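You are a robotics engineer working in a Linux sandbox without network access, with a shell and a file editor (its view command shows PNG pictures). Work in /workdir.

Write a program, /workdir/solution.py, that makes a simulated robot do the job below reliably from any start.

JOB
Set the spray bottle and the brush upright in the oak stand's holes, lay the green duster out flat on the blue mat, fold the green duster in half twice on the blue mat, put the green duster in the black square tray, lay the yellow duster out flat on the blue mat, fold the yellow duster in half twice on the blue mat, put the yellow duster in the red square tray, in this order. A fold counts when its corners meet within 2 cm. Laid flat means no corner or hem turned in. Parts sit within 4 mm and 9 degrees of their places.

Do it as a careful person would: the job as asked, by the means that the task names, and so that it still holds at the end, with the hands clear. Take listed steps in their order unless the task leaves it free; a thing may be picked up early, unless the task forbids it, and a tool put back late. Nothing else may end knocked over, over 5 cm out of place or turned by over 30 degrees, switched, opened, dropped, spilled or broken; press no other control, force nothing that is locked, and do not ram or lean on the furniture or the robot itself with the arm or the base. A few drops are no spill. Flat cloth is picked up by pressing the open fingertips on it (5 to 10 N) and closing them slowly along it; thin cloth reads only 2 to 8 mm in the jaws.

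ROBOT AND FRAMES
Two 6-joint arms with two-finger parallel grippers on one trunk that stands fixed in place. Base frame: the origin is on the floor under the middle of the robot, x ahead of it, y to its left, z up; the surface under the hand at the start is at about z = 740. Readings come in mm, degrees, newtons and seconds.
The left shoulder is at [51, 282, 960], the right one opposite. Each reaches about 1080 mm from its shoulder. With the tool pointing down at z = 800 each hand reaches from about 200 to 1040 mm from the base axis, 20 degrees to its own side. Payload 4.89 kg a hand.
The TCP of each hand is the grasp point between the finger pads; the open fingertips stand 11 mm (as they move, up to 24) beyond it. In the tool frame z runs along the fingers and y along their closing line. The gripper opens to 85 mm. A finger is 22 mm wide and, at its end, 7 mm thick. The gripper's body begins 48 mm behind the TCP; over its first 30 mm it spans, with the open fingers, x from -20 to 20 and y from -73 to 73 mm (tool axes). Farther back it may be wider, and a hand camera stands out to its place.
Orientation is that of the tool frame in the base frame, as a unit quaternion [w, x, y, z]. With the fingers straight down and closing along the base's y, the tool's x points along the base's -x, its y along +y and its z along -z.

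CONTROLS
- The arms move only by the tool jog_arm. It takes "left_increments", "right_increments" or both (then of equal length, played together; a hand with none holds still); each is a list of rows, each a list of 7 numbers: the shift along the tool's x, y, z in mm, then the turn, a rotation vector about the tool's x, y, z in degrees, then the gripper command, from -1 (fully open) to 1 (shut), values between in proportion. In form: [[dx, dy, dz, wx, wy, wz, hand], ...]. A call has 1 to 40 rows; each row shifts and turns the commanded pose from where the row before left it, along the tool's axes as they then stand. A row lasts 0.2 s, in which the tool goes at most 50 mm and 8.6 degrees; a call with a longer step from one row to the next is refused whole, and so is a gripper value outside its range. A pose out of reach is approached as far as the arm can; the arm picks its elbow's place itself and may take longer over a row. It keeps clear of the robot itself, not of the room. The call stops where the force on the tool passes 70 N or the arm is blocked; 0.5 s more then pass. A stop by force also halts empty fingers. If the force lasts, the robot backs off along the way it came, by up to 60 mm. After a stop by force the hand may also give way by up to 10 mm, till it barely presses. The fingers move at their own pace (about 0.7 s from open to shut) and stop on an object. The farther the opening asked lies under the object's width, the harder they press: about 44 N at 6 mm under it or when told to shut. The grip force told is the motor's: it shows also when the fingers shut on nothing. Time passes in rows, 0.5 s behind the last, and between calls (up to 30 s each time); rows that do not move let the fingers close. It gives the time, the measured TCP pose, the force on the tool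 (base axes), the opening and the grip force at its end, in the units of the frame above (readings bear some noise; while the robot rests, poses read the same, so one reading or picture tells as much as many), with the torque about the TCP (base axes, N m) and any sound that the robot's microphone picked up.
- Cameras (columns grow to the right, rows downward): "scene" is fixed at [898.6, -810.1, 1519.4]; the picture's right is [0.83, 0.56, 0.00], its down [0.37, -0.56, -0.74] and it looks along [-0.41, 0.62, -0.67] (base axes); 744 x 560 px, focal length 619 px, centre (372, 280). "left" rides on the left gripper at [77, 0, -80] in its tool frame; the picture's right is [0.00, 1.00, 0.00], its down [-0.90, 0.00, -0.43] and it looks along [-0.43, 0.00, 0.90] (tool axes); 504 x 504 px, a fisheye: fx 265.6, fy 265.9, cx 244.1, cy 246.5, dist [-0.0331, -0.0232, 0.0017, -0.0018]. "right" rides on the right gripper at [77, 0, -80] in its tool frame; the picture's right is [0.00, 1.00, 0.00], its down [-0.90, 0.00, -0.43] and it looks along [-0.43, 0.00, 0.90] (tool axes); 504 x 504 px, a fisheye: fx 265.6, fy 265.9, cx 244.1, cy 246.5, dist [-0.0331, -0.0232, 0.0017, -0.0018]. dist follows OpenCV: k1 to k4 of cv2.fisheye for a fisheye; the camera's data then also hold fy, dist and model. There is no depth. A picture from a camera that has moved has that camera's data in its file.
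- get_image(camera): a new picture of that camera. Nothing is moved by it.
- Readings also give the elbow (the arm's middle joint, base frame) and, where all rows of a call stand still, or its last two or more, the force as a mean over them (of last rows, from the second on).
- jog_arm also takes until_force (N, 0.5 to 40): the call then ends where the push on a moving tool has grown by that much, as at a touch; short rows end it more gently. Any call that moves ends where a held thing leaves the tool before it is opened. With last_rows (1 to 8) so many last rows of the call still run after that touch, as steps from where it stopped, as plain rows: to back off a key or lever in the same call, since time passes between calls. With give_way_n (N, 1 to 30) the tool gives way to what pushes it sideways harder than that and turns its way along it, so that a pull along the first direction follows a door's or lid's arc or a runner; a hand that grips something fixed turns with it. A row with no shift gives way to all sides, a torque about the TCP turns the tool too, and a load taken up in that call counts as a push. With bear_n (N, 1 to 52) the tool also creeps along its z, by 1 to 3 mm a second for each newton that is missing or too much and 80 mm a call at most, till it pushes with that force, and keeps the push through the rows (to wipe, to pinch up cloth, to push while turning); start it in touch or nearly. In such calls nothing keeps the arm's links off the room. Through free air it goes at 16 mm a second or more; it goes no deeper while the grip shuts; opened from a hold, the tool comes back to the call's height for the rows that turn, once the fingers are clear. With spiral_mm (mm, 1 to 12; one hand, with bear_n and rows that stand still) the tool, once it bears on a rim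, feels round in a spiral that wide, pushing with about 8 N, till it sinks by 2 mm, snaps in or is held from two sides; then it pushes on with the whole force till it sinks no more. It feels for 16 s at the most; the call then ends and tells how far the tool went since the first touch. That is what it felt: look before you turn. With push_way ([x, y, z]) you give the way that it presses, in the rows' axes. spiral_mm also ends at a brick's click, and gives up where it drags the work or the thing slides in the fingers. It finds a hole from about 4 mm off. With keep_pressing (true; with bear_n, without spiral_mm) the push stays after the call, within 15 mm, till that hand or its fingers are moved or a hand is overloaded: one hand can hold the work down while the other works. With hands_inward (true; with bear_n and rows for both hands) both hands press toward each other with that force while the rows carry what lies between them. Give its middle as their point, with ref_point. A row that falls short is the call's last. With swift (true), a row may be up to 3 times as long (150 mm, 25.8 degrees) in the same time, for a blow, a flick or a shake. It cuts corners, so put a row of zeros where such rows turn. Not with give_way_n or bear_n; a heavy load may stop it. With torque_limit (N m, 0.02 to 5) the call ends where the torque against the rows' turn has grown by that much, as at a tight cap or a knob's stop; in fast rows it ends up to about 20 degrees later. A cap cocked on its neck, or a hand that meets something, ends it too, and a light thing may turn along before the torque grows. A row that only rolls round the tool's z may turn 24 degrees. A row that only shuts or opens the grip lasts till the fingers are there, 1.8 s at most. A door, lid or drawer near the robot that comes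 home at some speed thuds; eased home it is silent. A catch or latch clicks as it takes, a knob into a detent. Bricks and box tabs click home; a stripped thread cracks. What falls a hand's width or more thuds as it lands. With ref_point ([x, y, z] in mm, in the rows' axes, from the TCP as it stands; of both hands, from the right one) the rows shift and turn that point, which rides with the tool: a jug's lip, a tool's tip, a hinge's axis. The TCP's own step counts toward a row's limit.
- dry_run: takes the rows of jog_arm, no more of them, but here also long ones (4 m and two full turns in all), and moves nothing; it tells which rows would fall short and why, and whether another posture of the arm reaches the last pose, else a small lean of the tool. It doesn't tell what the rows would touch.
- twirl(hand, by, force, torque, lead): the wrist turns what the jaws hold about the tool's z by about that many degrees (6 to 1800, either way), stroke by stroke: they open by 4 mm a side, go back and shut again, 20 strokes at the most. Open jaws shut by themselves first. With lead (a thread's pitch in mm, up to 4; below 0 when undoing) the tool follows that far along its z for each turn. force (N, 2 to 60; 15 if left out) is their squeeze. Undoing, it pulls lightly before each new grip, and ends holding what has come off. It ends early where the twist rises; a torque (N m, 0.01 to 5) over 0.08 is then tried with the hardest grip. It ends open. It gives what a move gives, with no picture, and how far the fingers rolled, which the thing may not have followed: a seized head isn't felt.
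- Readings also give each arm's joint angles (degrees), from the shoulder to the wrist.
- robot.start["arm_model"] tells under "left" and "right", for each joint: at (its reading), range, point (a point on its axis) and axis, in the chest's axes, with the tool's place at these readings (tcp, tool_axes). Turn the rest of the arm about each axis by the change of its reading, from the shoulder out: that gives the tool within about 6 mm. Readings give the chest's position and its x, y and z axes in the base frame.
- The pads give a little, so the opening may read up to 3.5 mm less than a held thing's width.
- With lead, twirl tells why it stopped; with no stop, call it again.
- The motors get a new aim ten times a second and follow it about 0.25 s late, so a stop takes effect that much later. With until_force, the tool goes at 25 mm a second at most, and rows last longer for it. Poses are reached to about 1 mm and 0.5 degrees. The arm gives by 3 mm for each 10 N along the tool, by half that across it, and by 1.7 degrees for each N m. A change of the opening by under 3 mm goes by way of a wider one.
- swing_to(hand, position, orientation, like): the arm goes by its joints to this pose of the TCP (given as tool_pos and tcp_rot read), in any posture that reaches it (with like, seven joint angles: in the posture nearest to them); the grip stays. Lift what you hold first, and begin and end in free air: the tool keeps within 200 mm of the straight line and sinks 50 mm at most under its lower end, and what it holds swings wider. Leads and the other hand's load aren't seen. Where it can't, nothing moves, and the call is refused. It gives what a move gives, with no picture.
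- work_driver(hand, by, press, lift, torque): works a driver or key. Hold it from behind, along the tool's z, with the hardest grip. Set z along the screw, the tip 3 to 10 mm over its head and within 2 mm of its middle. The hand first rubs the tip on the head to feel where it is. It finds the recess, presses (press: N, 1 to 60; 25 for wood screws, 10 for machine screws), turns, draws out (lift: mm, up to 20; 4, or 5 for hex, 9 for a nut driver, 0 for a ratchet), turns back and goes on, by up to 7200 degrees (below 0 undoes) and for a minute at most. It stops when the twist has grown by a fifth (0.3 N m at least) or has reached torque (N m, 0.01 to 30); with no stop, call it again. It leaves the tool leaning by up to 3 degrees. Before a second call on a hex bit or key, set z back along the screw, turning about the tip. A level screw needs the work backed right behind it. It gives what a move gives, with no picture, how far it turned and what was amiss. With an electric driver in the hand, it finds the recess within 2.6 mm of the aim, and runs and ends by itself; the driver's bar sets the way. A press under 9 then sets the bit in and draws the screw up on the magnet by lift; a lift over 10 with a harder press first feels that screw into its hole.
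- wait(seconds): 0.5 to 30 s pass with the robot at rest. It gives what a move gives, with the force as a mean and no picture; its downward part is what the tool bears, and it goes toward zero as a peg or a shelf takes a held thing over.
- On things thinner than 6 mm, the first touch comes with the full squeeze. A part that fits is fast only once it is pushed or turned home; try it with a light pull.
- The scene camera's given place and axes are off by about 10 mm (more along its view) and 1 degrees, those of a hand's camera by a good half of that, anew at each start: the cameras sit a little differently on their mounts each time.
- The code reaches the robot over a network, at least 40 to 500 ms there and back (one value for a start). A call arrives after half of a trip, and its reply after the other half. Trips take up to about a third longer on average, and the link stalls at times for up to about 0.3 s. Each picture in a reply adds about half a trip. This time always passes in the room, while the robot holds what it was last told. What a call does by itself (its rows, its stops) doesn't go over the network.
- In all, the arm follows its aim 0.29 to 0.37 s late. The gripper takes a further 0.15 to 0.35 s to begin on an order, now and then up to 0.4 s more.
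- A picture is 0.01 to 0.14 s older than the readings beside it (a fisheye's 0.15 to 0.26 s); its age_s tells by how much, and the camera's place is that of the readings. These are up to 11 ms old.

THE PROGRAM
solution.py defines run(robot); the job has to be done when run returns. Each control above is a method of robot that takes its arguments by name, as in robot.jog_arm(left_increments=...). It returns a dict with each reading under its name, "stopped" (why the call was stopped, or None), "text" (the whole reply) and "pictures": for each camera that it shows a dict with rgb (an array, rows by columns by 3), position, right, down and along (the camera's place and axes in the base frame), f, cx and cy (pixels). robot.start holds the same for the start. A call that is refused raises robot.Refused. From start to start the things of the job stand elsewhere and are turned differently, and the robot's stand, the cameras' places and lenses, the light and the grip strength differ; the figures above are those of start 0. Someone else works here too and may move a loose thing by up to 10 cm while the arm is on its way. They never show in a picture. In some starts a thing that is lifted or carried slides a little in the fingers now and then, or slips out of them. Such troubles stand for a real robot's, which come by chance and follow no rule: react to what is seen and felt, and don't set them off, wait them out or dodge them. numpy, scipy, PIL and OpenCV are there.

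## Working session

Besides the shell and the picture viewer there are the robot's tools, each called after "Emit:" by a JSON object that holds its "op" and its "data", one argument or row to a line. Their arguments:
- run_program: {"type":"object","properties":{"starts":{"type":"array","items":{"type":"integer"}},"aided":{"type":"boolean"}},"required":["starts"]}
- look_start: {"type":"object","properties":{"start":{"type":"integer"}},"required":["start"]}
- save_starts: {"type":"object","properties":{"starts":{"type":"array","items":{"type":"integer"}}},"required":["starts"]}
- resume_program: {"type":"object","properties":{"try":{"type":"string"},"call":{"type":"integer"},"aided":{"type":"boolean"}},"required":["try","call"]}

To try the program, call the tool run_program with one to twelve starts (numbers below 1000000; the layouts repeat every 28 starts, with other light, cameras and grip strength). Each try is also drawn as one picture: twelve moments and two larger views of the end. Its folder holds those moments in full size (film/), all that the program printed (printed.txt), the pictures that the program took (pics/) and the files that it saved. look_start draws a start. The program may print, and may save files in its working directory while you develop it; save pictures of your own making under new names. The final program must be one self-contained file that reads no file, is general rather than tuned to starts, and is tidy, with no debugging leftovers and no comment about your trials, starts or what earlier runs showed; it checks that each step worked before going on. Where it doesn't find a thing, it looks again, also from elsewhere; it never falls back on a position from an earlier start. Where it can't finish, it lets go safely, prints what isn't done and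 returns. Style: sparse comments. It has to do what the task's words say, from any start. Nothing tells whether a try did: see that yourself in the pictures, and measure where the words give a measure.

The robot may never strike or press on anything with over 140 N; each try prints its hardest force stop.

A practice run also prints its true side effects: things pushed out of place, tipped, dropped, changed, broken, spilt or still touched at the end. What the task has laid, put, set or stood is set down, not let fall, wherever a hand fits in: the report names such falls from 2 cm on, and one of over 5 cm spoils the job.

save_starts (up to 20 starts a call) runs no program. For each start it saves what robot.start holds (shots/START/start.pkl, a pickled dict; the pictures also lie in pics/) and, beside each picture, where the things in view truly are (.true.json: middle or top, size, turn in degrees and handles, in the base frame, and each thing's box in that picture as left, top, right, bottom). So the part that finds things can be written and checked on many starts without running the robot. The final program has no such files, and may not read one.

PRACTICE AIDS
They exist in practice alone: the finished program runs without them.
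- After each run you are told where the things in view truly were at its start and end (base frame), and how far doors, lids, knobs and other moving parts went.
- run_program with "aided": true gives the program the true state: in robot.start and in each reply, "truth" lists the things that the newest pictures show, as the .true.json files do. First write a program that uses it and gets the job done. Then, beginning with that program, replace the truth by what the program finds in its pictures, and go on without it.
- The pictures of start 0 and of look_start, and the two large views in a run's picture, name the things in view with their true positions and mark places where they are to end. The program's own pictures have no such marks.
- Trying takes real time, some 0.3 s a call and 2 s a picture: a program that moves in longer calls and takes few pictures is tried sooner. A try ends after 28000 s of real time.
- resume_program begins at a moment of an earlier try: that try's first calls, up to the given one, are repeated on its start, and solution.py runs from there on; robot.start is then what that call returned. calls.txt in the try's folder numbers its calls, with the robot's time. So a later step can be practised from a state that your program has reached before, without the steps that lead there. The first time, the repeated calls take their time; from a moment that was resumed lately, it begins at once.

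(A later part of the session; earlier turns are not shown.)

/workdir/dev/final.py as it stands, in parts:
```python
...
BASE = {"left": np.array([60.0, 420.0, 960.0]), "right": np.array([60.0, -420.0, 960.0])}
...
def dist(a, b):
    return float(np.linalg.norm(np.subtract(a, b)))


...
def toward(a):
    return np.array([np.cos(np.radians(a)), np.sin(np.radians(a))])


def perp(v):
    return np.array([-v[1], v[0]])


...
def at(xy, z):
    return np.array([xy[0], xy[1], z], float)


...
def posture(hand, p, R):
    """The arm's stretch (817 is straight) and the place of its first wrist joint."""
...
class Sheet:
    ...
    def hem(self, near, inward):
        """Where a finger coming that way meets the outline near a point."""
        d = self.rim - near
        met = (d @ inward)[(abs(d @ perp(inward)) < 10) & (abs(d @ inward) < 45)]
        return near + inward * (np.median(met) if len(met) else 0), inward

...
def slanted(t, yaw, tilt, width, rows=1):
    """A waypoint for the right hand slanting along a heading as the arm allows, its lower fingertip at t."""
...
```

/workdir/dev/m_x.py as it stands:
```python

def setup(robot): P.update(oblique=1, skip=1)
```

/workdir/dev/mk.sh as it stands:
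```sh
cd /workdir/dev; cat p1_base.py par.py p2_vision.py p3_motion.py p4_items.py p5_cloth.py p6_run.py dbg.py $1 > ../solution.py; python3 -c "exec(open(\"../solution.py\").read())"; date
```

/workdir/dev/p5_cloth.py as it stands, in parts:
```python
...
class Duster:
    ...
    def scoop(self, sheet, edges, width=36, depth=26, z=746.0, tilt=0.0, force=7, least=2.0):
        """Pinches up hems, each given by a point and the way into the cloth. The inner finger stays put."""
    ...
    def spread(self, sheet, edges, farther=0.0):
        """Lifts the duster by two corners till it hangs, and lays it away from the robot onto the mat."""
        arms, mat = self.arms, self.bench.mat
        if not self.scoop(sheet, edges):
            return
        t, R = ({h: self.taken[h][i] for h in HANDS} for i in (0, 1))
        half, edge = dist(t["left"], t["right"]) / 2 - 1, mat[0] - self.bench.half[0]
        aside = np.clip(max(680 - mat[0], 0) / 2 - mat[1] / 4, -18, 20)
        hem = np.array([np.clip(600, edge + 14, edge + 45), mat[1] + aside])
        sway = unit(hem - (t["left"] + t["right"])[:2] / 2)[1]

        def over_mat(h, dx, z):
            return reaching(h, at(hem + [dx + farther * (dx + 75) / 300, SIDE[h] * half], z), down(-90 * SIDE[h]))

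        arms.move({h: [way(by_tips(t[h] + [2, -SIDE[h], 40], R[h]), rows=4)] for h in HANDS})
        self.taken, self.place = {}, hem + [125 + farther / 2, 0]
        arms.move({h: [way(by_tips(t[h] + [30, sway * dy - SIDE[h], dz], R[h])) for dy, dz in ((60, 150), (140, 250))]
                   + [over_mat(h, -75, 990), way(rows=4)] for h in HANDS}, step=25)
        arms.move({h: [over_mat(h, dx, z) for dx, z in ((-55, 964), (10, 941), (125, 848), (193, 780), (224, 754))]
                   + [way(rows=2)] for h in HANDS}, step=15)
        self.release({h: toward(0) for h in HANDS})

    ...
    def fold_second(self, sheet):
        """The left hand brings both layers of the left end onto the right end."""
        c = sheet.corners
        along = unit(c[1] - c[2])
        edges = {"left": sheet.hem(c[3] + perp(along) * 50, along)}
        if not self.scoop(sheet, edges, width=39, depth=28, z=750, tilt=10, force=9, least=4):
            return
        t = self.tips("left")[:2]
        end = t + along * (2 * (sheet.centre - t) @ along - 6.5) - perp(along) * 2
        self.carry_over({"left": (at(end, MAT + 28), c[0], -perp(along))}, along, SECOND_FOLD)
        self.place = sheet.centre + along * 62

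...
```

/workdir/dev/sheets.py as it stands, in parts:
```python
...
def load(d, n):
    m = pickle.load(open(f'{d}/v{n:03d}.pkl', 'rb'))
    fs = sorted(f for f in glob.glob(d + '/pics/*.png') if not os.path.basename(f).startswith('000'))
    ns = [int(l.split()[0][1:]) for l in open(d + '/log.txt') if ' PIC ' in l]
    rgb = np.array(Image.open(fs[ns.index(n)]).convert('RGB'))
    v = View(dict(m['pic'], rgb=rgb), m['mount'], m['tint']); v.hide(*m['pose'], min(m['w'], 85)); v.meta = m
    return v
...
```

```bash
cd /workdir/dev; sed -n 1,400p p2_vision.py
```

```text
# ------------------------------------------------------------------ vision

COLOURS = {  # hue from, hue to, least saturation, least value
    "blue": (203, 232, 0.30, 0.25), "green": (105, 168, 0.22, 0.08), "yellow": (36.5, 62, 0.42, 0.12),
    "red": (345, 372, 0.42, 0.15), "oak": (18, 38, 0.27, 0.15), "teal": (172, 203, 0.27, 0.20),
}


class View:
    """One hand-camera picture with its pose, corrected for the camera's seat on its mount."""

    def __init__(self, pic, mount, tint=None):
        self.pic = pic
        self.place(mount)
        rgb = cv2.GaussianBlur(pic["rgb"].astype(np.float32), (0, 0), 0.7)
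        rows, cols = np.indices(rgb.shape[:2])
        self.clear = np.hypot(cols - pic["cx"], rows - pic["cy"]) < 250
        if tint is None:
            low = rgb.min(2)
            tint = np.median(rgb[low >= np.percentile(low, 92)], 0)
        self.tint = tint / tint.mean()
        rgb /= self.tint
        self.rgb = (rgb / np.percentile(rgb.min(2), 96)).astype(np.float32)

    def place(self, mount):
        axes = np.column_stack([self.pic[k] for k in ("right", "down", "along")])
        self.pos = np.asarray(self.pic["position"], float) + axes @ mount[:3]
        self.axes = axes @ turn(mount[3:])

    def hide(self, p, R, width):
        """Marks the gripper's own image as unseen."""
        hidden = np.zeros(self.clear.shape, np.uint8)
        for part in gripper_parts(width, 3)[:5]:
            hull = cv2.convexHull(np.int32(self.pixel(p + part @ R.T)))
            cv2.fillConvexPoly(hidden, hull, 1)
        self.clear &= hidden == 0

    def bend(self, a):
        k = self.pic["dist"]
        return a * (1 + a**2 * (k[0] + a**2 * (k[1] + a**2 * (k[2] + a**2 * k[3]))))

    def pixel(self, points):
        c = (np.asarray(points, float) - self.pos) @ self.axes
        r = np.hypot(c[..., 0], c[..., 1]) + 1e-9
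        k = self.bend(np.minimum(np.arctan2(r, c[..., 2]), 1.4)) / r
        p = self.pic
        return np.stack([p["cx"] + p["f"] * k * c[..., 0], p["cy"] + p["fy"] * k * c[..., 1]], -1)

    def rays(self, uv):
        """Directions in the camera's own axes."""
        p, uv = self.pic, np.asarray(uv, float)
        x, y = (uv[..., 0] - p["cx"]) / p["f"], (uv[..., 1] - p["cy"]) / p["fy"]
        r = np.hypot(x, y) + 1e-9
        angles = np.linspace(0, 1.4, 400)
        a = np.interp(r, self.bend(angles), angles)
        return np.stack([np.sin(a) * x / r, np.sin(a) * y / r, np.cos(a)], -1)

    def hit(self, rays, z):
        d = rays @ self.axes.T
        return self.pos[:2] + d[..., :2] * ((z - self.pos[2]) / np.minimum(d[..., 2], -1e-3))[..., None]

    def sample(self, points, image=None):
        uv = self.pixel(points).astype(np.float32)
        flat = uv.reshape(-1, uv.shape[-2], 2)
        out = cv2.remap(self.rgb if image is None else image, flat[..., 0], flat[..., 1], cv2.INTER_LINEAR)
        return out.reshape(uv.shape[:-1] + out.shape[2:])


def hsv(rgb):
    return np.moveaxis(cv2.cvtColor(np.ascontiguousarray(rgb, np.float32), cv2.COLOR_RGB2HSV), -1, 0)


def coloured(rgb, name):
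    h, s, v = hsv(rgb)
    if name == "black":
        return (v > 0.02) & (v < 0.55) & ((s < 0.25) | (v < 0.2))
    if name == "brown":
        return (h > 5) & (h < 42) & (s > 0.13) & (s < 0.36) & (v > 0.15) & (v < 0.62)
    if name == "dull":
        return (rgb[..., 0] > rgb[..., 2] - 0.01) & (s < 0.36) & (v > 0.15) & (v < 0.58)
    h0, h1, s0, v0 = COLOURS[name]
    return ((h - h0) % 360 < h1 - h0) & (s > s0) & (v > v0)


def disc(r):
    return cv2.getStructuringElement(cv2.MORPH_ELLIPSE, (2 * int(r) + 1,) * 2)


def tidy(mask, gaps=1, specks=1):
    m = cv2.morphologyEx(mask.astype(np.uint8), cv2.MORPH_CLOSE, disc(gaps))
    return cv2.morphologyEx(m, cv2.MORPH_OPEN, disc(specks))


def outlines(mask):
    """Outer contours as (column, row) arrays, the largest first."""
    found = cv2.findContours(mask.astype(np.uint8), cv2.RETR_EXTERNAL, cv2.CHAIN_APPROX_NONE)[0]
    return [c[:, 0] for c in sorted(found, key=cv2.contourArea, reverse=True)]


def mat_rim(view):
    """Rays to the mat's edge, where it borders on the bare table."""
    rgb = cv2.resize(view.rgb, None, fx=2, fy=2, interpolation=cv2.INTER_LINEAR)
    _, s, v = hsv(rgb)
    blue = tidy(coloured(rgb, "blue"), 2, 4) > 0
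    if blue.sum() < 20000:
        return np.zeros((0, 3))
    edge = tidy((cv2.dilate(blue.astype(np.uint8), disc(4)) > 0) & (s > 0.55 * np.median(s[blue])), 1, 1)
    other = (v < 0.45) | ((s > 0.3) & ~coloured(rgb, "blue"))
    other = cv2.dilate(tidy(other, 1, 2), disc(10))
    c = outlines(edge)[0][::4]
    c = c[(other[c[:, 1], c[:, 0]] == 0) & (c.min(1) > 8) & (c.max(1) < len(rgb) - 8)]
    uv = (c - 0.5) / 2
    return view.rays(uv[view.clear[uv[:, 1].astype(int), uv[:, 0].astype(int)]])


def calibrate(views):
    """Fits both cameras' mounts and the mat's rectangle to the mat's edges in all views."""
    rims = [(h, v, mat_rim(v)) for h in HANDS for v in views[h]]
    rims = [r for r in rims if len(r[2]) > 60]
    if any(sum(h == g for g, _, _ in rims) < 2 for h in HANDS):
        return None
    (x, y), size, yaw = cv2.minAreaRect(np.float32(np.vstack([v.hit(r, MAT) for _, v, r in rims])))
    if abs(wrap(yaw, 180)) > 45:
        size = size[::-1]

    def misfit(q):
        u = toward(q[14])
        out = [q[:12] / np.tile([6, 6, 6, 0.7, 0.7, 0.7], 2)]
        for h, v, rays in rims:
            v.place(q[:6] if h == "left" else q[6:12])
            p = v.hit(rays, MAT)
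            d = p - q[12:14]
            off = np.maximum(abs(d @ u) - q[15], abs(d @ perp(u)) - q[16])
            height = v.pos[2] - MAT
            out.append(off * 150 * height / (height**2 + ((p - v.pos[:2])**2).sum(1)))
        return np.concatenate(out)

    q = np.r_[np.zeros(12), x, y, wrap(yaw, 90), np.divide(size, 2) - 6]
    for scale in (3.0, 0.4):
        fit = least_squares(misfit, q, loss="soft_l1", f_scale=scale, max_nfev=25)
        q = fit.x
    misfit(q)
    if np.median(abs(fit.fun)) > 0.5:
        return None
    return {"left": q[:6], "right": q[6:12]}, q[12:14], q[15:17]


class Chart:
    """A view redrawn as a plan of one level: columns run along x, rows along y."""

    def __init__(self, view, centre, reach, z, step=1.0):
        self.step, self.origin = step, np.asarray(centre[:2], float) - reach
        marks = np.arange(0, 2 * reach + step, step)
        self.xy = self.origin + np.stack(np.meshgrid(marks, marks), -1)
        points = np.dstack([self.xy, np.full(self.xy.shape[:2], z)])
        self.seen = view.sample(points, view.clear.astype(np.float32)) > 0.99
        self.rgb = view.sample(points) * self.seen[..., None]

    def place(self, cells):
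        return self.origin + np.asarray(cells) * self.step

    def mask(self, name):
        return coloured(self.rgb, name)

    def shapes(self, mask):
        return [self.place(c) for c in outlines(mask)]


def table_front(view, mat_edge):
    """Where the bright table ends in front of the mat, or nan."""
    chart = Chart(view, mat_edge, 120, TABLE)
    shade = np.where(chart.seen, chart.rgb.min(2), np.nan)[40:-40, :116]
    rises = np.nan_to_num(shade[:, 3:] - shade[:, :-3]).mean(0)
    return chart.origin[0] + np.argmax(rises) + 1.5 if rises.max() > 0.08 else np.nan


def box_distance(p, a, b):
    return np.maximum(abs(p[..., 0]) - a, abs(p[..., 1]) - b)


def stand_distance(p):
    d = box_distance(p, 55, 30)
    for item in ITEMS.values():
        d = np.maximum(d, item["bore"] - np.hypot(p[..., 0] - item["hole"], p[..., 1]))
    return d


def local(points, centre, yaw):
    u = toward(yaw)
    return (points - centre) @ np.column_stack([u, perp(u)])


def match(chart, mask, shape, reach, yaws):
    """Centre, yaw and score of a flat shape, given by its signed distance, in a mask."""
    k = int(round(2.5 / chart.step))
    small = cv2.blur(np.float32(mask) - 0.5 * chart.seen, (k, k))[::k, ::k] * 2
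    n = int(reach / (k * chart.step))
    marks = np.arange(-n, n + 1) * k * chart.step
    grid = np.stack(np.meshgrid(marks, marks), -1)
    small = np.pad(small, n).astype(np.float32)
    best = (-1e9,)
    for yaw in yaws:
        d = shape(local(grid, 0, yaw))
        pattern = np.float32(np.clip(-d / 2, -1, 1) * (d < 12))
        _, score, _, cell = cv2.minMaxLoc(cv2.matchTemplate(small, pattern, cv2.TM_CCORR) / abs(pattern).sum())
        best = max(best, (score, yaw, cell))
    score, yaw, cell = best
    q = np.r_[chart.place(np.multiply(cell, k)), yaw, 0]
    if score > 0.3:
        cells = np.vstack(cv2.findContours(np.uint8(mask), cv2.RETR_LIST, cv2.CHAIN_APPROX_NONE)[0])[:, 0]
        inside = cv2.erode(np.uint8(chart.seen), disc(2), borderValue=0)[cells[:, 1], cells[:, 0]] > 0
        edge = chart.place(cells[inside])
        for near in (5.0, 2.5):
            edge = edge[abs(shape(local(edge, q[:2], q[2]))) < near]
            if len(edge) < 40:
                return q[:2], q[2], 0.0
            q = least_squares(lambda q: shape(local(edge, q[:2], q[2])) - q[3], q, loss="cauchy", f_scale=near / 5).x
    return q[:2], q[2], score


def find_stand(view, near, reach, about=None, least=0.45):
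    """With its holes hidden the stand looks the same from both ends, so a known yaw narrows the search."""
    chart = Chart(view, near, reach, STAND_TOP, 0.5 if reach < 200 else 1.25)
    oak = tidy(chart.mask("oak"), 1, 2) > 0
    if oak.sum() * chart.step**2 < 1200:
        return None
    warmth = chart.rgb[..., 0] - chart.rgb[..., 2]
    face = tidy(oak & (warmth > 0.68 * np.percentile(warmth[oak], 70)), 1, 1)
    yaws = np.arange(0, 360, 5.0) if about is None else about + np.arange(-60, 61, 5.0)
    centre, yaw, score = match(chart, face, stand_distance, 76, yaws)
    find_stand.score = score  #D
    return (centre, yaw) if score > least else None


def find_tray(view, colour, near, reach, front, behind=None):
    chart = Chart(view, near, reach, TRAY_RIM, 1.25)
    chart.rgb[chart.xy[..., 0] < front] = 1
    if behind:
        chart.seen &= cv2.dilate(tidy(chart.mask(behind), 2, 2), disc(3)) == 0
    mask = (tidy(chart.mask(colour), 3, 3) > 0) & chart.seen
    centre, yaw, score = match(chart, mask, lambda p: box_distance(p, 85, 85), 135, np.arange(0, 90, 5.0))
    return (centre, wrap(yaw, 90)) if score > (0.4 if behind else 0.78) else None


def find_tops(view, item, near, reach, z):
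    """Misfits and places of an upright item's round top, supposed at height z."""
    r = item["crown"]
    chart = Chart(view, near, reach, z, 0.4 if reach < 100 else 1.0)
    mask = tidy(chart.mask(item["colour"]), 1, 0.55 * r / chart.step)
    if item["colour"] == "brown":
        mask |= cv2.dilate(mask, disc(3 / chart.step)) & chart.mask("dull")
    found = []
    for rim in chart.shapes(mask):
        size = cv2.contourArea(np.float32(rim)) / (np.pi * r * r)
        if not 0.55 < size < 3.2:
            continue
        away = rim.mean(0) - view.pos[:2]
        slant = np.linalg.norm(away) / (view.pos[2] - z)
        away = unit(away)
        c = rim.mean(0) + away * (((rim - rim.mean(0)) @ away).max() - r)
        arc = rim[(rim - c) @ away > (-0.1 * r if slant > 0.1 else -3 * r)]
        fit = least_squares(lambda q: np.r_[np.linalg.norm(arc - q[:2], axis=1) - q[2], 3 * (q[2] - r)],
                            np.r_[c, r], loss="soft_l1", f_scale=0.5)
        flaw = np.mean(abs(fit.fun)) + abs(fit.x[2] - r) / 2
        if flaw < 1.6:
            found.append((flaw, fit.x[:2]))
    return found


def find_lying(view, item, near, reach):
    """Middles and foot headings of a toppled item: a coloured head with a shank that stands out on both sides."""
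    r, z = item["body"], TABLE + item["body"]
    chart, found = Chart(view, near, reach, z), []
    along, across = np.linspace(28, item["head"] - 6, 12), [-r - 5, 7 - r, 0, r - 7, r + 5]
    strip = np.stack(np.meshgrid(along, across, 0), -1)[:, :, 0]
    strips = np.array([strip @ turn([0, 0, -yaw]) for yaw in range(0, 360, 2)])

    def shade(rgb):
        return (item["shade"] * np.log(rgb + 0.05)).min(-1)

    for rim in chart.shapes(tidy(chart.mask(item["colour"]), 1, 0.55 * item["crown"])):
        shades = shade(view.sample(at(rim.mean(0), z) + strips))
        shank, table = shades[:, 1:4].min(1), shade(np.percentile(chart.rgb[chart.seen], 60, axis=0))
        contrast = np.min([shank - shades[:, 0], shank - shades[:, 4], shades[:, 2] - table], 0).clip(-1, 1)
        contrast = np.sort(contrast)[:, 4:].mean(1)
        best = np.argmax(sum(np.roll(contrast, k) for k in range(-4, 5)))
        find_lying.log.append((rim.mean(0).round().tolist(), round(float(contrast[best]), 2)))  #D
        if contrast[best] > 0.6 and np.ptp(rim, axis=0).max() < 40:
            found.append((-contrast[best], rim.mean(0) + toward(2 * best) * (item["head"] - 42), 2.0 * best))
    return [f[1:] for f in sorted(found, key=lambda f: f[0])]
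find_lying.log = []  #D


class Sheet:
    """A duster's outline; its corners run near right, far right, far left, near left."""

    def __init__(self, rim, whole):
        self.rim, self.whole = rim, whole
        m = cv2.moments(np.float32(rim))
        self.area, self.centre = m["m00"], np.array([m["m10"], m["m01"]]) / m["m00"]
        middle, size, yaw = cv2.minAreaRect(np.float32(rim))
        self.middle = np.array(middle)
        self.size = np.array(size if abs(wrap(yaw, 180)) <= 45 else size[::-1])
        self.yaw = wrap(yaw, 90)
        flat = local(rim, self.middle, self.yaw)
        diagonals = np.array([[-1, -1], [1, -1], [1, 1], [-1, 1]])
        scores = flat @ diagonals.T
        self.corners = np.array([rim[s > s.max() - 0.8].mean(0) for s in scores.T])
        self.near = [rim[s > s.max() - 1.5].mean(0) for s in (flat @ [-2.5, -1], flat @ [-2.5, 1])]
        self.sides = np.linalg.norm(np.roll(self.corners, -1, 0) - self.corners, axis=1)
        a, b, c, d = self.corners
        self.shear = (b + c - a - d) @ unit(d - a + c - b) / 2
        quad = np.float32(self.corners)
        self.dent = max(cv2.pointPolygonTest(quad, tuple(map(float, p)), True) for p in rim[::4])
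        self.blunt = max(np.ptp(flat[s > s.max() - 11] @ unit(perp(d))) for s, d in zip(scores.T, diagonals))

    def hem(self, near, inward):
        """Where a finger coming that way meets the outline near a point."""
        d = self.rim - near
        met = (d @ inward)[(abs(d @ perp(inward)) < 10) & (abs(d @ inward) < 45)]
        return near + inward * (np.median(met) if len(met) else 0), inward

    def inward(self, p):
        return unit(self.rim[np.linalg.norm(self.rim - p, axis=1) < 40].mean(0) - p)

    def polygon(self):
        """The corners of the outline's hull, anticlockwise."""
        return cv2.approxPolyDP(cv2.convexHull(np.float32(self.rim)), 7, True)[:, 0].astype(float)

    def has_left(self, view, colour, p, z):
        """Tells whether a close view shows the outline round a point somewhere else."""
        chart = Chart(view, p, 50, z)
        known = cv2.fillPoly(np.zeros(chart.seen.shape, np.uint8), [np.int32(self.rim - chart.origin)], 1)
        return cv2.erode(np.uint8((known != tidy(chart.mask(colour), 2, 2)) & chart.seen), disc(8)).sum() > 60


def find_sheet(view, colour, near, reach, z):
    chart = Chart(view, near, reach, z)
    mask = tidy(chart.mask(colour), 2, 2)
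    found = outlines(mask)
    if not found or cv2.contourArea(found[0]) < 4000:
        return None
    seen = cv2.erode(np.uint8(chart.seen), disc(2), borderValue=0)
    return Sheet(chart.place(found[0]), bool(seen[found[0][:, 1], found[0][:, 0]].all()))
```

```bash
cd /workdir/runs; grep -vE "^#" 053_start103/log.txt | head -20 | cut -c1-200; sed -n 426,440p 053_start103/log.txt | cut -c1-250; ls ../shots | head -40 | tr '\n' ' '; python3 - <<'X'
import json,glob
for s in range(28):
    try:
        fs=glob.glob(f'/workdir/shots/{s}/pics/*scene*.true.json')
        t=json.load(open(fs[0])); t=t['things'] if isinstance(t,dict) else t
        m=[x for x in t if 'mat' in x['name']][0]
        print(s,{k:m[k] for k in m if k in('centre','top','size','yaw')})
    except Exception as e: print(s,e)
X
```

```text
FRONT [395.5 395.5 396.5 395.5 395.5 395.5 395.5] [ 426.  -174.2]
STAND (array([ 754. , -481.2]), np.float64(149.35800050823667)) 0.9530413150787354
SPOT [ 533.9 -421.6  740. ]
SPOT [ 534.  -421.7  740. ]
HOLD 1.0 1.0 31.7
HOLD 1.0 1.0 31.7
HOLD 0.0 1.0 31.7
HOLD 0.0 1.0 31.7
HOLD 1.0 0.99 31.7
HOLD 0.0 1.0 31.7
HOLD 0.0 1.0 31.7
HOLD 0.0 0.99 31.7
STAND (array([ 753.4, -482.3]), np.float64(149.65302892846142)) 0.8403840661048889
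SIGHT [(np.float64(0.2), 1.4)]
STAND (array([ 754.3, -481.5]), np.float64(149.65258273143058)) 0.8846373558044434
SPOT [ 640.4 -521.2  740. ]
SPOT [ 640.2 -521.6  740. ]
HOLD 0.0 0.99 26.4
HOLD 0.0 0.99 26.4
HOLD 0.0 0.99 26.4
NOTE fold1 yellow c [[468, -108], [597, -107], [600, 163], [473, 152]] sides [129.  270.  128.  259.5] size [130.9 275.4] area 33285 dent 5.1 blunt 21 shear 8 None
#337 t=611.1 scoop:1046<fold_second:1301<finish:1405  | l [522.0, 149.4, 829.4] F[0.4, 0.1, 0.1] w39.5  
#338 PIC left scoop:1048<fold_second:1301<finish:1405
HEM left 0.0
#339 t=613.0 scoop:1055<fold_second:1301<finish:1405  | l [522.0, 149.4, 782.2] F[-0.3, 0.4, 0.5] w39.5  
#340 t=614.1 settle:544<scoop:1056<fold_second:1301<finish:1405  | l [523.1, 149.6, 782.2] F[-0.2, -0.4, 1.1] w39.5  
#341 t=615.2 settle:544<scoop:1056<fold_second:1301<finish:1405  | l [523.3, 148.8, 782.2] F[0.0, 0.1, -0.7] w39.5  
#342 t=616.3 settle:544<scoop:1056<fold_second:1301<finish:1405  | l [522.2, 148.3, 783.2] F[-0.3, -0.2, 0.3] w39.5  
#343 t=617.5 settle:544<scoop:1056<fold_second:1301<finish:1405  | l [522.7, 150.3, 782.4] F[0.4, 0.0, -0.2] w39.5  
#344 t=619.8 scoop:1057<fold_second:1301<finish:1405 {'bear_n': 9} | l [523.1, 148.3, 766.5] F[-1.2, 3.7, 6.3] w40.5  
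#345 t=621.9 scoop:1058<fold_second:1301<finish:1405 {'bear_n': 9} | l [524.0, 151.3, 769.2] F[-2.0, 0.8, 8.4] w18.4 stopped in row 8 (left hand): the force on the tool passed its limit at 70 N (the readings 
PINCH [18.4]
#346 t=626.0 carry_over:1253<fold_second:1305<finish:1405  | l [520.4, -90.6, 784.7] F[0.1, -0.6, 0.8] w6.1  
#347 PIC left crease:1225<carry_over:1254<fold_second:1305<finish:1405
CREASE e0.0t0 [11] [-21.8]
0 1 10 11 12 13 14 15 16 17 18 19 2 20 21 22 23 24 25 26 27 3 4 5 6 7 8 9 0 {'top': [635.0, 45.0, 742.0], 'size': [336.0, 416.0], 'yaw': -90.0}
1 {'top': [835.0, 95.0, 742.0], 'size': [336.0, 416.0], 'yaw': -90.0}
2 {'top': [685.0, -5.0, 742.0], 'size': [336.0, 416.0], 'yaw': -90.0}
3 {'top': [785.0, 45.0, 742.0], 'size': [336.0, 416.0], 'yaw': -90.0}
4 {'top': [685.0, -5.0, 742.0], 'size': [336.0, 416.0], 'yaw': -90.0}
5 {'top': [685.0, -5.0, 742.0], 'size': [336.0, 416.0], 'yaw': -90.0}
6 {'top': [685.0, 45.0, 742.0], 'size': [336.0, 416.0], 'yaw': -90.0}
7 {'top': [785.0, 45.0, 742.0], 'size': [336.0, 416.0], 'yaw': -90.0}
8 {'top': [685.0, 45.0, 742.0], 'size': [336.0, 416.0], 'yaw': -90.0}
9 {'top': [785.0, 45.0, 742.0], 'size': [336.0, 416.0], 'yaw': -90.0}
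10 {'top': [785.0, 45.0, 742.0], 'size': [336.0, 416.0], 'yaw': -90.0}
11 {'top': [685.0, 45.0, 742.0], 'size': [336.0, 416.0], 'yaw': -90.0}
12 {'top': [735.0, 45.0, 742.0], 'size': [336.0, 416.0], 'yaw': -90.0}
13 {'top': [835.0, -5.0, 742.0], 'size': [336.0, 416.0], 'yaw': -90.0}
14 {'top': [635.0, 45.0, 742.0], 'size': [336.0, 416.0], 'yaw': -90.0}
15 {'top': [735.0, -5.0, 742.0], 'size': [336.0, 416.0], 'yaw': -90.0}
16 {'top': [685.0, 45.0, 742.0], 'size': [336.0, 416.0], 'yaw': -90.0}
17 {'top': [685.0, 45.0, 742.0], 'size': [336.0, 416.0], 'yaw': -90.0}
18 {'top': [635.0, -5.0, 742.0], 'size': [336.0, 416.0], 'yaw': -90.0}
19 {'top': [635.0, -5.0, 742.0], 'size': [336.0, 416.0], 'yaw': -90.0}
20 {'top': [685.0, 45.0, 742.0], 'size': [336.0, 416.0], 'yaw': -90.0}
21 {'top': [635.0, -5.0, 742.0], 'size': [336.0, 416.0], 'yaw': -90.0}
22 {'top': [785.0, -5.0, 742.0], 'size': [336.0, 416.0], 'yaw': -90.0}
23 {'top': [835.0, -5.0, 742.0], 'size': [336.0, 416.0], 'yaw': -90.0}
24 {'top': [685.0, 95.0, 742.0], 'size': [336.0, 416.0], 'yaw': -90.0}
25 {'top': [635.0, -5.0, 742.0], 'size': [336.0, 416.0], 'yaw': -90.0}
26 {'top': [685.0, -5.0, 742.0], 'size': [336.0, 416.0], 'yaw': -90.0}
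27 {'top': [785.0, 95.0, 742.0], 'size': [336.0, 416.0], 'yaw': -90.0}
```

```bash
cd /workdir/runs; cat > ../dev/edge.py <<'X'
import json,glob,re,sys,numpy as np
M={}
for s in range(28):
    t=json.load(open(glob.glob(f'/workdir/shots/{s}/pics/*scene*.true.json')[0])); t=t['things'] if isinstance(t,dict) else t
    M[s]=np.array([x for x in t if 'mat' in x['name']][0]['top'][:2])
out=[]
for d in sorted(sum([glob.glob('/workdir/runs/'+p) for p in sys.argv[1:]],[])):
    try: L=open(d+'/log.txt').read().split('\n')
    except: continue
    s=int(d.split('start')[1]); m=M[s%28]; last=None
    for l in L:
        if l.startswith('NOTE sheet'): last=np.array(json.loads(re.search(r'c (\[\[.*?\]\])',l).group(1)))
        if l.startswith('NOTE fold1') and last is not None:
            c=np.array(json.loads(re.search(r'c (\[\[.*?\]\])',l).group(1)))
            if int(re.search(r'area (\d+)',l).group(1))<36000:
                out.append((tuple(m),l.split()[2],m[1]+168-last[3][1],m[1]+168-last[2][1],m[1]+168-c[3][1],last[0][1]-m[1]+168,last[1][1]-m[1]+168,last[[0,3],0].min()-m[0]+208,d.split('/')[-1]))
            last=None
import collections
g=collections.defaultdict(list)
for o in out: g[o[0]].append(o)
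for k in sorted(g):
    a=np.array([o[2:8] for o in g[k]])
    print([int(x) for x in k],len(a),'leftnear',np.sort(a[:,0]).astype(int)[[0,len(a)//2,-1]],'leftfar',np.sort(a[:,1]).astype(int)[[0,len(a)//2,-1]],'afterfold',np.sort(a[:,2]).astype(int)[:6],'rightnear',np.sort(a[:,3]).astype(int)[[0,len(a)//2,-1]],'near',np.sort(a[:,5]).astype(int)[[0,len(a)//2,-1]])
X
python3 ../dev/edge.py '04[5-9]*' '05*'
```

```text
[635, -5] 18 leftnear [ 6 15 25] leftfar [16 22 27] afterfold [11 13 13 17 17 18] rightnear [52 61 71] near [29 42 45]
[635, 45] 10 leftnear [12 23 67] leftfar [26 29 39] afterfold [19 21 22 30 31 31] rightnear [17 54 65] near [ 34  44 119]
[685, -5] 20 leftnear [21 33 59] leftfar [35 40 46] afterfold [30 31 34 35 35 36] rightnear [22 43 57] near [ 30  41 116]
[685, 45] 32 leftnear [38 46 58] leftfar [48 53 62] afterfold [44 45 46 46 47 48] rightnear [20 30 42] near [ 32  42 119]
[685, 95] 4 leftnear [51 53 56] leftfar [56 59 60] afterfold [53 56 59 60] rightnear [22 25 27] near [35 44 45]
[735, -5] 2 leftnear [21 28 28] leftfar [38 40 40] afterfold [27 38] rightnear [47 57 57] near [33 41 41]
[735, 45] 4 leftnear [44 50 52] leftfar [47 50 56] afterfold [46 54 61 61] rightnear [25 30 32] near [40 42 43]
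[785, -5] 6 leftnear [29 33 38] leftfar [38 44 45] afterfold [37 37 37 38 40 41] rightnear [41 45 48] near [16 21 24]
[785, 45] 18 leftnear [40 48 57] leftfar [48 53 60] afterfold [45 45 51 52 52 52] rightnear [23 29 39] near [14 21 25]
[785, 95] 6 leftnear [47 56 59] leftfar [56 63 65] afterfold [52 57 59 59 60 66] rightnear [21 24 32] near [ 9 19 21]
[835, -5] 6 leftnear [28 35 48] leftfar [37 42 44] afterfold [34 39 40 41 47 51] rightnear [31 45 50] near [ 3  9 12]
[835, 95] 6 leftnear [49 57 66] leftfar [58 61 63] afterfold [52 56 57 62 66 68] rightnear [14 29 30] near [ 3 12 15]
```

```bash
cd /workdir/dev; python3 - <<'X'
g={}; exec(open('final.py').read(),g); globals().update(g)
marks=((-54, 850, 85, 1), (-54, 716, 85, 5), (-3, 718, 85, 5),(-1, 738, 45, 4), (0, 744, 14, 5), (0, 744, 0, 5))
for front in (395,445):
  for y in (-100,-110,-120,-125,-130,-140,-150):
    held=np.array([front-13,y+29]); o=[]
    for d,z,w,r in marks:
        p,R,_,_=slanted(at(held+toward(45)*d,z),45,40,w)
        s,wr=posture('right',p,R)
        o.append((int(round(np.degrees(np.arccos(-R[2,2])))),int(dist(wr[:2],BASE['right'][:2]))))
    print(front,y,o)
X
cd ../runs; python3 - <<'X'
import glob,re,json
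for d in sorted(glob.glob('04[3-9]*')+glob.glob('05*')):
    s=int(d.split('start')[1])%28
    if s in (18,19,21,25):
        try: L=open(d+'/log.txt').read().split('\n')
        except: continue
        print(d,[ (l.split()[1][:2]+l.split()[2][0], json.loads(re.search(r'c (\[\[.*?\]\])',l).group(1))[0][1],json.loads(re.search(r'c (\[\[.*?\]\])',l).group(1))[3][1], re.search(r'shear (\S+)',l).group(1)) for l in L if l.startswith('NOTE') and (l.split()[1] in('pushed',) or (l.split()[1]=='sheet' and int(re.search(r'area (\d+)',l).group(1))>63000))])
X
```

```text
395 -100 [(40, 179), (40, 179), (40, 236), (40, 214), (40, 200), (40, 197)]
395 -110 [(40, 170), (40, 170), (40, 228), (40, 206), (40, 191), (40, 189)]
395 -120 [(38, 168), (38, 168), (40, 219), (40, 197), (40, 183), (40, 180)]
395 -125 [(36, 171), (36, 171), (40, 215), (40, 193), (40, 178), (40, 176)]
395 -130 [(36, 167), (36, 167), (40, 211), (40, 189), (40, 174), (40, 171)]
395 -140 [(34, 166), (34, 166), (40, 203), (40, 180), (40, 166), (38, 170)]
395 -150 [(32, 166), (32, 166), (40, 195), (40, 172), (36, 171), (36, 168)]
445 -100 [(40, 217), (40, 217), (40, 273), (40, 252), (40, 238), (40, 235)]
445 -110 [(40, 209), (40, 209), (40, 266), (40, 244), (40, 230), (40, 227)]
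445 -120 [(40, 202), (40, 202), (40, 258), (40, 237), (40, 223), (40, 220)]
445 -125 [(40, 198), (40, 198), (40, 255), (40, 233), (40, 219), (40, 216)]
445 -130 [(40, 194), (40, 194), (40, 251), (40, 229), (40, 215), (40, 212)]
445 -140 [(40, 187), (40, 187), (40, 244), (40, 222), (40, 208), (40, 205)]
445 -150 [(40, 180), (40, 180), (40, 237), (40, 215), (40, 201), (40, 198)]
046_start18 [('shg', -112, 148, '-3'), ('pug', -119, 5, '-10'), ('shy', -112, 145, '-5'), ('puy', -110, 9, '-14')]
046_start25 [('shg', -114, 147, '-2'), ('pug', -125, -1, '-10'), ('shy', -113, 148, '7'), ('shy', -112, 145, '-6'), ('puy', -114, 2, '-10')]
049_start46 [('shg', -110, 152, '-1'), ('pug', -112, 12, '-11'), ('shy', -114, 143, '-4'), ('puy', -106, 14, '-13')]
049_start49 [('shg', -113, 148, '-2'), ('pug', -113, 8, '-7'), ('shy', -109, 153, '2'), ('puy', -110, 7, '-8')]
050_start75 [('shg', -107, 153, '-1'), ('pug', -115, 9, '-9'), ('shy', -112, 149, '4'), ('shy', -131, 125, '-7'), ('shy', -123, 138, '3'), ('shy', -126, 132, '-7'), ('shy', -118, 142, '3'), ('puy', -118, 0, '-10')]
053_start102 [('shg', -113, 147, '-4'), ('pug', -114, 8, '-11'), ('shy', -113, 143, '-4'), ('shy', -111, 146, '5'), ('shy', -108, 149, '-4'), ('puy', -107, 15, '-13')]
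053_start103 [('shg', -102, 157, '-2'), ('pug', -111, 10, '-10'), ('shy', -109, 152, '5'), ('shy', -112, 147, '-5'), ('shy', -109, 149, '-8'), ('shy', -121, 137, '4'), ('shy', -104, 155, '-6'), ('puy', -81, 29, '-9')]
053_start105 [('shg', -113, 148, '-3'), ('pug', -121, 5, '-9'), ('shy', -108, 155, '3'), ('shy', -103, 155, '-4'), ('shy', -103, 155, '-6'), ('shy', -121, 138, '2'), ('puy', -119, 0, '-7')]
053_start109 [('shg', -114, 148, '-4'), ('pug', -111, 13, '-10'), ('shy', -106, 152, '6'), ('shy', -98, 161, '-3'), ('shy', -120, 139, '4'), ('shy', -111, 148, '-7'), ('puy', -110, 8, '-8')]
```

```bash
cd /workdir/dev; cp final.py final_057.py; cp p5_cloth.py old7_p5.py; python3 - <<'X'
s=open('p5_cloth.py').read()
a="aside = np.clip(max(680 - mat[0], 0) / 2 - mat[1] / 4, -18, 20)"
assert a in s
s=s.replace(a,"aside = np.clip(max(680 - mat[0], 0) / 5 - mat[1] / 4, -18, 10)")
a='''        edges = {"left": sheet.hem(c[3] + perp(along) * 50, along)}
        if not self.scoop(sheet, edges, width=39, depth=28, z=750, tilt=10, force=9, least=4):
'''
assert a in s
s=s.replace(a,'''        hem = sheet.hem(c[3] + perp(along) * 50, along)
        room = self.bench.mat[1] + self.bench.half[1] - hem[0][1]  # the outer finger has to stand on the mat
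        width = 28 + np.clip(room - 4, 3, 11)
        if not self.scoop(sheet, {"left": hem}, width, depth=28, z=750, tilt=10, force=9, least=4):
''')
open('p5_cloth.py','w').write(s)
X
sh mk.sh m_x.py; cat o3.py
```

```text
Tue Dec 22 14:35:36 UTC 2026
from sheets import *
import json
exec(open('obl.py').read().split('for d in')[0].split('import json')[1])
K=int(sys.argv[2]) if len(sys.argv)>2 else 12; S=160; ims=[]
for d in sorted(glob.glob('/workdir/runs/' + sys.argv[1]),key=lambda d:int(d.split('start')[1])):
    if not os.path.exists(d+'/log.txt'): continue
    row=[]; c1=None; keep={}
    def add(im,t):
        im=Image.fromarray(im); D=ImageDraw.Draw(im)
        for i in range(0,S,25): D.line((i,S-4,i,S),fill='black'); D.line((0,i,4,i),fill='black')
        D.text((6,2),d.split('start')[1]+' '+t,fill=(255,0,255)); keep[col+t]=im
    top=lambda v,c,z,r=32: boost(Chart(v,c,r,z,2*r/S).rgb[:S,:S]).transpose(1,0,2)[::-1,::-1].copy()
    for n,l in entries(d,'NOTE sheet|NOTE stow|SHOT out2|TOP|OBL|LOW'):
        if l.startswith('NOTE'):
            c1=np.array(eval(re.search(r' c (\[\[.*?\]\])', l).group(1))); col=l.split()[2][0]
            continue
        v=load(d,n)
        if l.startswith('SHOT'):
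            h=l.split()[2]; add(top(v,c1[3 if h=='left' else 0]+[10,-8*SIDE[h]],748),'f1 '+h); continue
        c=np.array(json.loads(l[l.index('[['):]))[0]
        if l[0]=='T': add(top(v,c+([10,10] if 'mat' in l else [10,-8]),756),l[4:l.index('[[')])
        elif l[0]=='L':
            m=np.linspace(-32,32,S); g=v.sample(at(c+[0,8],756)+m[None,:,None]*[0,-1,0]+m[:,None,None]*[0,0,-1]); add(np.uint8((g/np.percentile(g,97)).clip(0,1)**0.7*255),'low')
        else:
            o=at(c+(0 if 'tray' in l else 6),755 if 'tray' in l else 752); z=unit(o-v.pos); x=unit(np.cross(z,UP)); y=np.cross(z,x); m=np.linspace(-32,32,S)
            add(boost(v.sample(o+m[None,:,None]*x+m[:,None,None]*y)),'o'+l[6])
    row=list(keep.values())
    ims+=row+[Image.new('RGB',(S,S))]*(-len(row)%K)
tile(ims,K)
```

Emit:
{"op": "run_program", "data": {
  "starts": [103,131,47,109,105,102,112,126]
}}

```text
start 103: the program ran to its end; ended at 631 s after 320 calls; force stops 0; side effects: none; picture: runs/058_start103/film.png
truly, at the start (base frame, mm): oak stand middle [754.0, -482.0, 756.0], turned -30.0 degrees; spray bottle middle [534.0, -422.0, 790.0], turned 38.0 degrees; dusting brush middle [641.0, -522.0, 780.0], turned -132.0 degrees; green duster middle [520.0, 391.0, 751.0]; blue mat top [635.0, -5.0, 742.0], turned -90.0 degrees; duster tray black top [540.0, -290.0, 744.0], turned -91.0 degrees; yellow duster middle [814.0, 320.0, 753.0]; duster tray red top [812.0, -287.0, 744.0], turned -70.0 degrees; square tray middle [540.0, -290.0, 750.0], turned -91.0 degrees; square tray middle [812.0, -287.0, 750.0], turned -70.0 degrees
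truly, at the end (base frame, mm): oak stand middle [754.0, -482.0, 756.0], turned -30.0 degrees; spray bottle middle [534.0, -422.0, 790.0], turned 38.0 degrees; dusting brush middle [641.0, -522.0, 780.0], turned -132.0 degrees; green duster middle [541.0, -290.0, 759.0]; blue mat top [635.0, -5.0, 742.0], turned -90.0 degrees; duster tray black top [540.0, -290.0, 744.0], turned -91.0 degrees; yellow duster middle [811.0, -279.0, 758.0]; duster tray red top [812.0, -287.0, 744.0], turned -70.0 degrees; square tray middle [540.0, -290.0, 750.0], turned -91.0 degrees

start 131: the program ran to its end; ended at 650 s after 293 calls; force stops 0; side effects: none; picture: runs/058_start131/film.png
truly, at the start (base frame, mm): oak stand middle [754.0, -481.0, 756.0], turned -30.0 degrees; spray bottle middle [534.0, -422.0, 790.0], turned 38.0 degrees; dusting brush middle [641.0, -522.0, 780.0], turned -132.0 degrees; green duster middle [520.0, 391.0, 751.0]; blue mat top [635.0, -5.0, 742.0], turned -90.0 degrees; duster tray black top [540.0, -290.0, 744.0], turned -91.0 degrees; yellow duster middle [814.0, 320.0, 753.0]; duster tray red top [812.0, -287.0, 744.0], turned -70.0 degrees; square tray middle [540.0, -290.0, 750.0], turned -91.0 degrees; square tray middle [812.0, -287.0, 750.0], turned -70.0 degrees
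truly, at the end (base frame, mm): oak stand middle [754.0, -481.0, 756.0], turned -30.0 degrees; spray bottle middle [534.0, -422.0, 790.0], turned 38.0 degrees; dusting brush middle [641.0, -522.0, 780.0], turned -132.0 degrees; green duster middle [541.0, -283.0, 761.0]; blue mat top [635.0, -5.0, 742.0], turned -90.0 degrees; duster tray black top [540.0, -290.0, 744.0], turned -91.0 degrees; yellow duster middle [812.0, -284.0, 757.0]; duster tray red top [812.0, -287.0, 744.0], turned -70.0 degrees; square tray middle [540.0, -290.0, 750.0], turned -91.0 degrees

start 47: the program ran to its end; ended at 653 s after 312 calls; force stops 0; side effects: none; picture: runs/058_start47/film.png
truly, at the start (base frame, mm): oak stand middle [754.0, -482.0, 756.0], turned -30.0 degrees; spray bottle middle [534.0, -422.0, 790.0], turned 38.0 degrees; dusting brush middle [641.0, -522.0, 780.0], turned -132.0 degrees; green duster middle [520.0, 391.0, 751.0]; blue mat top [635.0, -5.0, 742.0], turned -90.0 degrees; duster tray black top [540.0, -290.0, 744.0], turned -91.0 degrees; yellow duster middle [814.0, 320.0, 753.0]; duster tray red top [812.0, -287.0, 744.0], turned -70.0 degrees; square tray middle [540.0, -290.0, 750.0], turned -91.0 degrees; square tray middle [812.0, -287.0, 750.0], turned -70.0 degrees
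truly, at the end (base frame, mm): oak stand middle [754.0, -482.0, 756.0], turned -30.0 degrees; spray bottle middle [534.0, -422.0, 790.0], turned 38.0 degrees; dusting brush middle [641.0, -522.0, 780.0], turned -132.0 degrees; green duster middle [539.0, -284.0, 756.0]; blue mat top [635.0, -5.0, 742.0], turned -90.0 degrees; duster tray black top [540.0, -290.0, 744.0], turned -91.0 degrees; yellow duster middle [812.0, -286.0, 757.0]; duster tray red top [812.0, -287.0, 744.0], turned -70.0 degrees; square tray middle [540.0, -290.0, 750.0], turned -91.0 degrees

start 109: the program ran to its end; ended at 457 s after 230 calls; force stops 0; side effects: none; picture: runs/058_start109/film.png
truly, at the start (base frame, mm): oak stand middle [715.0, -491.0, 756.0], turned -164.0 degrees; spray bottle middle [582.0, -486.0, 790.0], turned -8.0 degrees; dusting brush middle [474.0, -509.0, 780.0], turned -72.0 degrees; green duster middle [522.0, 326.0, 751.0]; blue mat top [635.0, -5.0, 742.0], turned -90.0 degrees; duster tray black top [512.0, -329.0, 744.0], turned -87.0 degrees; yellow duster middle [815.0, 326.0, 753.0]; duster tray red top [771.0, -291.0, 744.0], turned -94.0 degrees; square tray middle [771.0, -291.0, 750.0], turned -94.0 degrees; square tray middle [512.0, -329.0, 750.0], turned -87.0 degrees
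truly, at the end (base frame, mm): oak stand middle [715.0, -491.0, 756.0], turned -164.0 degrees; spray bottle middle [582.0, -486.0, 790.0], turned -8.0 degrees; dusting brush middle [474.0, -509.0, 780.0], turned -72.0 degrees; green duster middle [510.0, -324.0, 756.0]; blue mat top [635.0, -5.0, 742.0], turned -90.0 degrees; duster tray black top [512.0, -328.0, 744.0], turned -87.0 degrees; yellow duster middle [771.0, -290.0, 760.0]; duster tray red top [771.0, -291.0, 744.0], turned -94.0 degrees; square tray middle [512.0, -328.0, 750.0], turned -87.0 degrees

start 105: the program ran to its end; ended at 547 s after 249 calls; force stops 0; side effects: none; picture: runs/058_start105/film.png
truly, at the start (base frame, mm): oak stand middle [841.0, -477.0, 756.0], turned -180.0 degrees; spray bottle middle [487.0, -487.0, 790.0], turned -111.0 degrees; dusting brush middle [655.0, -521.0, 780.0], turned 139.0 degrees; green duster middle [521.0, 314.0, 751.0]; blue mat top [635.0, -5.0, 742.0], turned -90.0 degrees; duster tray black top [538.0, -316.0, 744.0], turned -93.0 degrees; yellow duster middle [796.0, 371.0, 753.0]; duster tray red top [729.0, -289.0, 744.0], turned -90.0 degrees; spacer frame middle [620.0, -955.0, 754.0], turned -90.0 degrees; pad circuit board middle [705.0, -955.0, 762.0], turned -90.0 degrees
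truly, at the end (base frame, mm): oak stand middle [841.0, -477.0, 756.0], turned -180.0 degrees; spray bottle middle [487.0, -487.0, 790.0], turned -111.0 degrees; dusting brush middle [655.0, -521.0, 780.0], turned 139.0 degrees; green duster middle [545.0, -313.0, 758.0]; blue mat top [635.0, -5.0, 742.0], turned -90.0 degrees; duster tray black top [538.0, -316.0, 744.0], turned -93.0 degrees; yellow duster middle [730.0, -285.0, 757.0]; duster tray red top [729.0, -289.0, 744.0], turned -90.0 degrees; square tray middle [538.0, -316.0, 750.0], turned -93.0 degrees

start 102: the program ran to its end; ended at 488 s after 226 calls; force stops 0; side effects: none; picture: runs/058_start102/film.png
truly, at the start (base frame, mm): oak stand middle [787.0, -473.0, 756.0], turned -63.0 degrees; spray bottle middle [691.0, -479.0, 790.0], turned 17.0 degrees; dusting brush middle [613.0, -461.0, 780.0], turned 123.0 degrees; green duster middle [525.0, 322.0, 751.0]; blue mat top [635.0, -5.0, 742.0], turned -90.0 degrees; duster tray black top [528.0, -283.0, 744.0], turned -86.0 degrees; yellow duster middle [803.0, 366.0, 753.0]; duster tray red top [723.0, -285.0, 744.0], turned -91.0 degrees; square tray middle [723.0, -285.0, 750.0], turned -91.0 degrees; square tray middle [528.0, -283.0, 750.0], turned -86.0 degrees
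truly, at the end (base frame, mm): oak stand middle [787.0, -473.0, 756.0], turned -63.0 degrees; spray bottle middle [691.0, -479.0, 790.0], turned 17.0 degrees; dusting brush middle [613.0, -461.0, 780.0], turned 123.0 degrees; green duster middle [525.0, -276.0, 757.0]; blue mat top [635.0, -5.0, 742.0], turned -90.0 degrees; duster tray black top [528.0, -283.0, 744.0], turned -86.0 degrees; yellow duster middle [727.0, -287.0, 757.0]; duster tray red top [722.0, -285.0, 744.0], turned -91.0 degrees; square tray middle [528.0, -283.0, 750.0], turned -86.0 degrees

start 112: the program ran to its end; ended at 715 s after 345 calls; force stops 0; side effects: none; picture: runs/058_start112/film.png
truly, at the start (base frame, mm): oak stand middle [600.0, -470.0, 756.0], turned 178.0 degrees; spray bottle middle [474.0, -480.0, 790.0], turned -56.0 degrees; dusting brush middle [416.0, -438.0, 780.0], turned -108.0 degrees; green duster middle [512.0, 360.0, 751.0]; blue mat top [635.0, 45.0, 742.0], turned -90.0 degrees; duster tray black top [513.0, -275.0, 744.0], turned -26.0 degrees; yellow duster middle [791.0, 385.0, 753.0]; duster tray red top [757.0, -238.0, 744.0], turned -95.0 degrees; square tray middle [757.0, -238.0, 750.0], turned -95.0 degrees; square tray middle [513.0, -275.0, 750.0], turned -26.0 degrees
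truly, at the end (base frame, mm): oak stand middle [600.0, -470.0, 756.0], turned 178.0 degrees; spray bottle middle [474.0, -480.0, 790.0], turned -56.0 degrees; dusting brush middle [416.0, -438.0, 780.0], turned -108.0 degrees; green duster middle [511.0, -266.0, 756.0]; blue mat top [635.0, 45.0, 742.0], turned -90.0 degrees; duster tray black top [513.0, -275.0, 744.0], turned -26.0 degrees; yellow duster middle [755.0, -233.0, 757.0]; duster tray red top [757.0, -238.0, 744.0], turned -95.0 degrees; square tray middle [513.0, -275.0, 750.0], turned -26.0 degrees

start 126: the program ran to its end; ended at 597 s after 275 calls; force stops 0; side effects: none; picture: runs/058_start126/film.png
truly, at the start (base frame, mm): oak stand middle [619.0, -449.0, 756.0], turned 133.0 degrees; spray bottle middle [473.0, -461.0, 790.0], turned -116.0 degrees; dusting brush middle [468.0, -389.0, 780.0], turned 56.0 degrees; green duster middle [513.0, 365.0, 751.0]; blue mat top [635.0, 45.0, 742.0], turned -90.0 degrees; duster tray black top [540.0, -229.0, 744.0], turned -90.0 degrees; yellow duster middle [780.0, 429.0, 753.0]; duster tray red top [760.0, -260.0, 744.0], turned -103.0 degrees; square tray middle [760.0, -260.0, 750.0], turned -103.0 degrees; square tray middle [540.0, -229.0, 750.0], turned -90.0 degrees
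truly, at the end (base frame, mm): oak stand middle [619.0, -449.0, 756.0], turned 133.0 degrees; spray bottle middle [473.0, -461.0, 790.0], turned -116.0 degrees; dusting brush middle [468.0, -389.0, 780.0], turned 56.0 degrees; green duster middle [541.0, -225.0, 756.0]; blue mat top [635.0, 45.0, 742.0], turned -90.0 degrees; duster tray black top [540.0, -229.0, 744.0], turned -90.0 degrees; yellow duster middle [761.0, -263.0, 757.0]; duster tray red top [760.0, -260.0, 744.0], turned -103.0 degrees; square tray middle [540.0, -229.0, 750.0], turned -90.0 degrees
```

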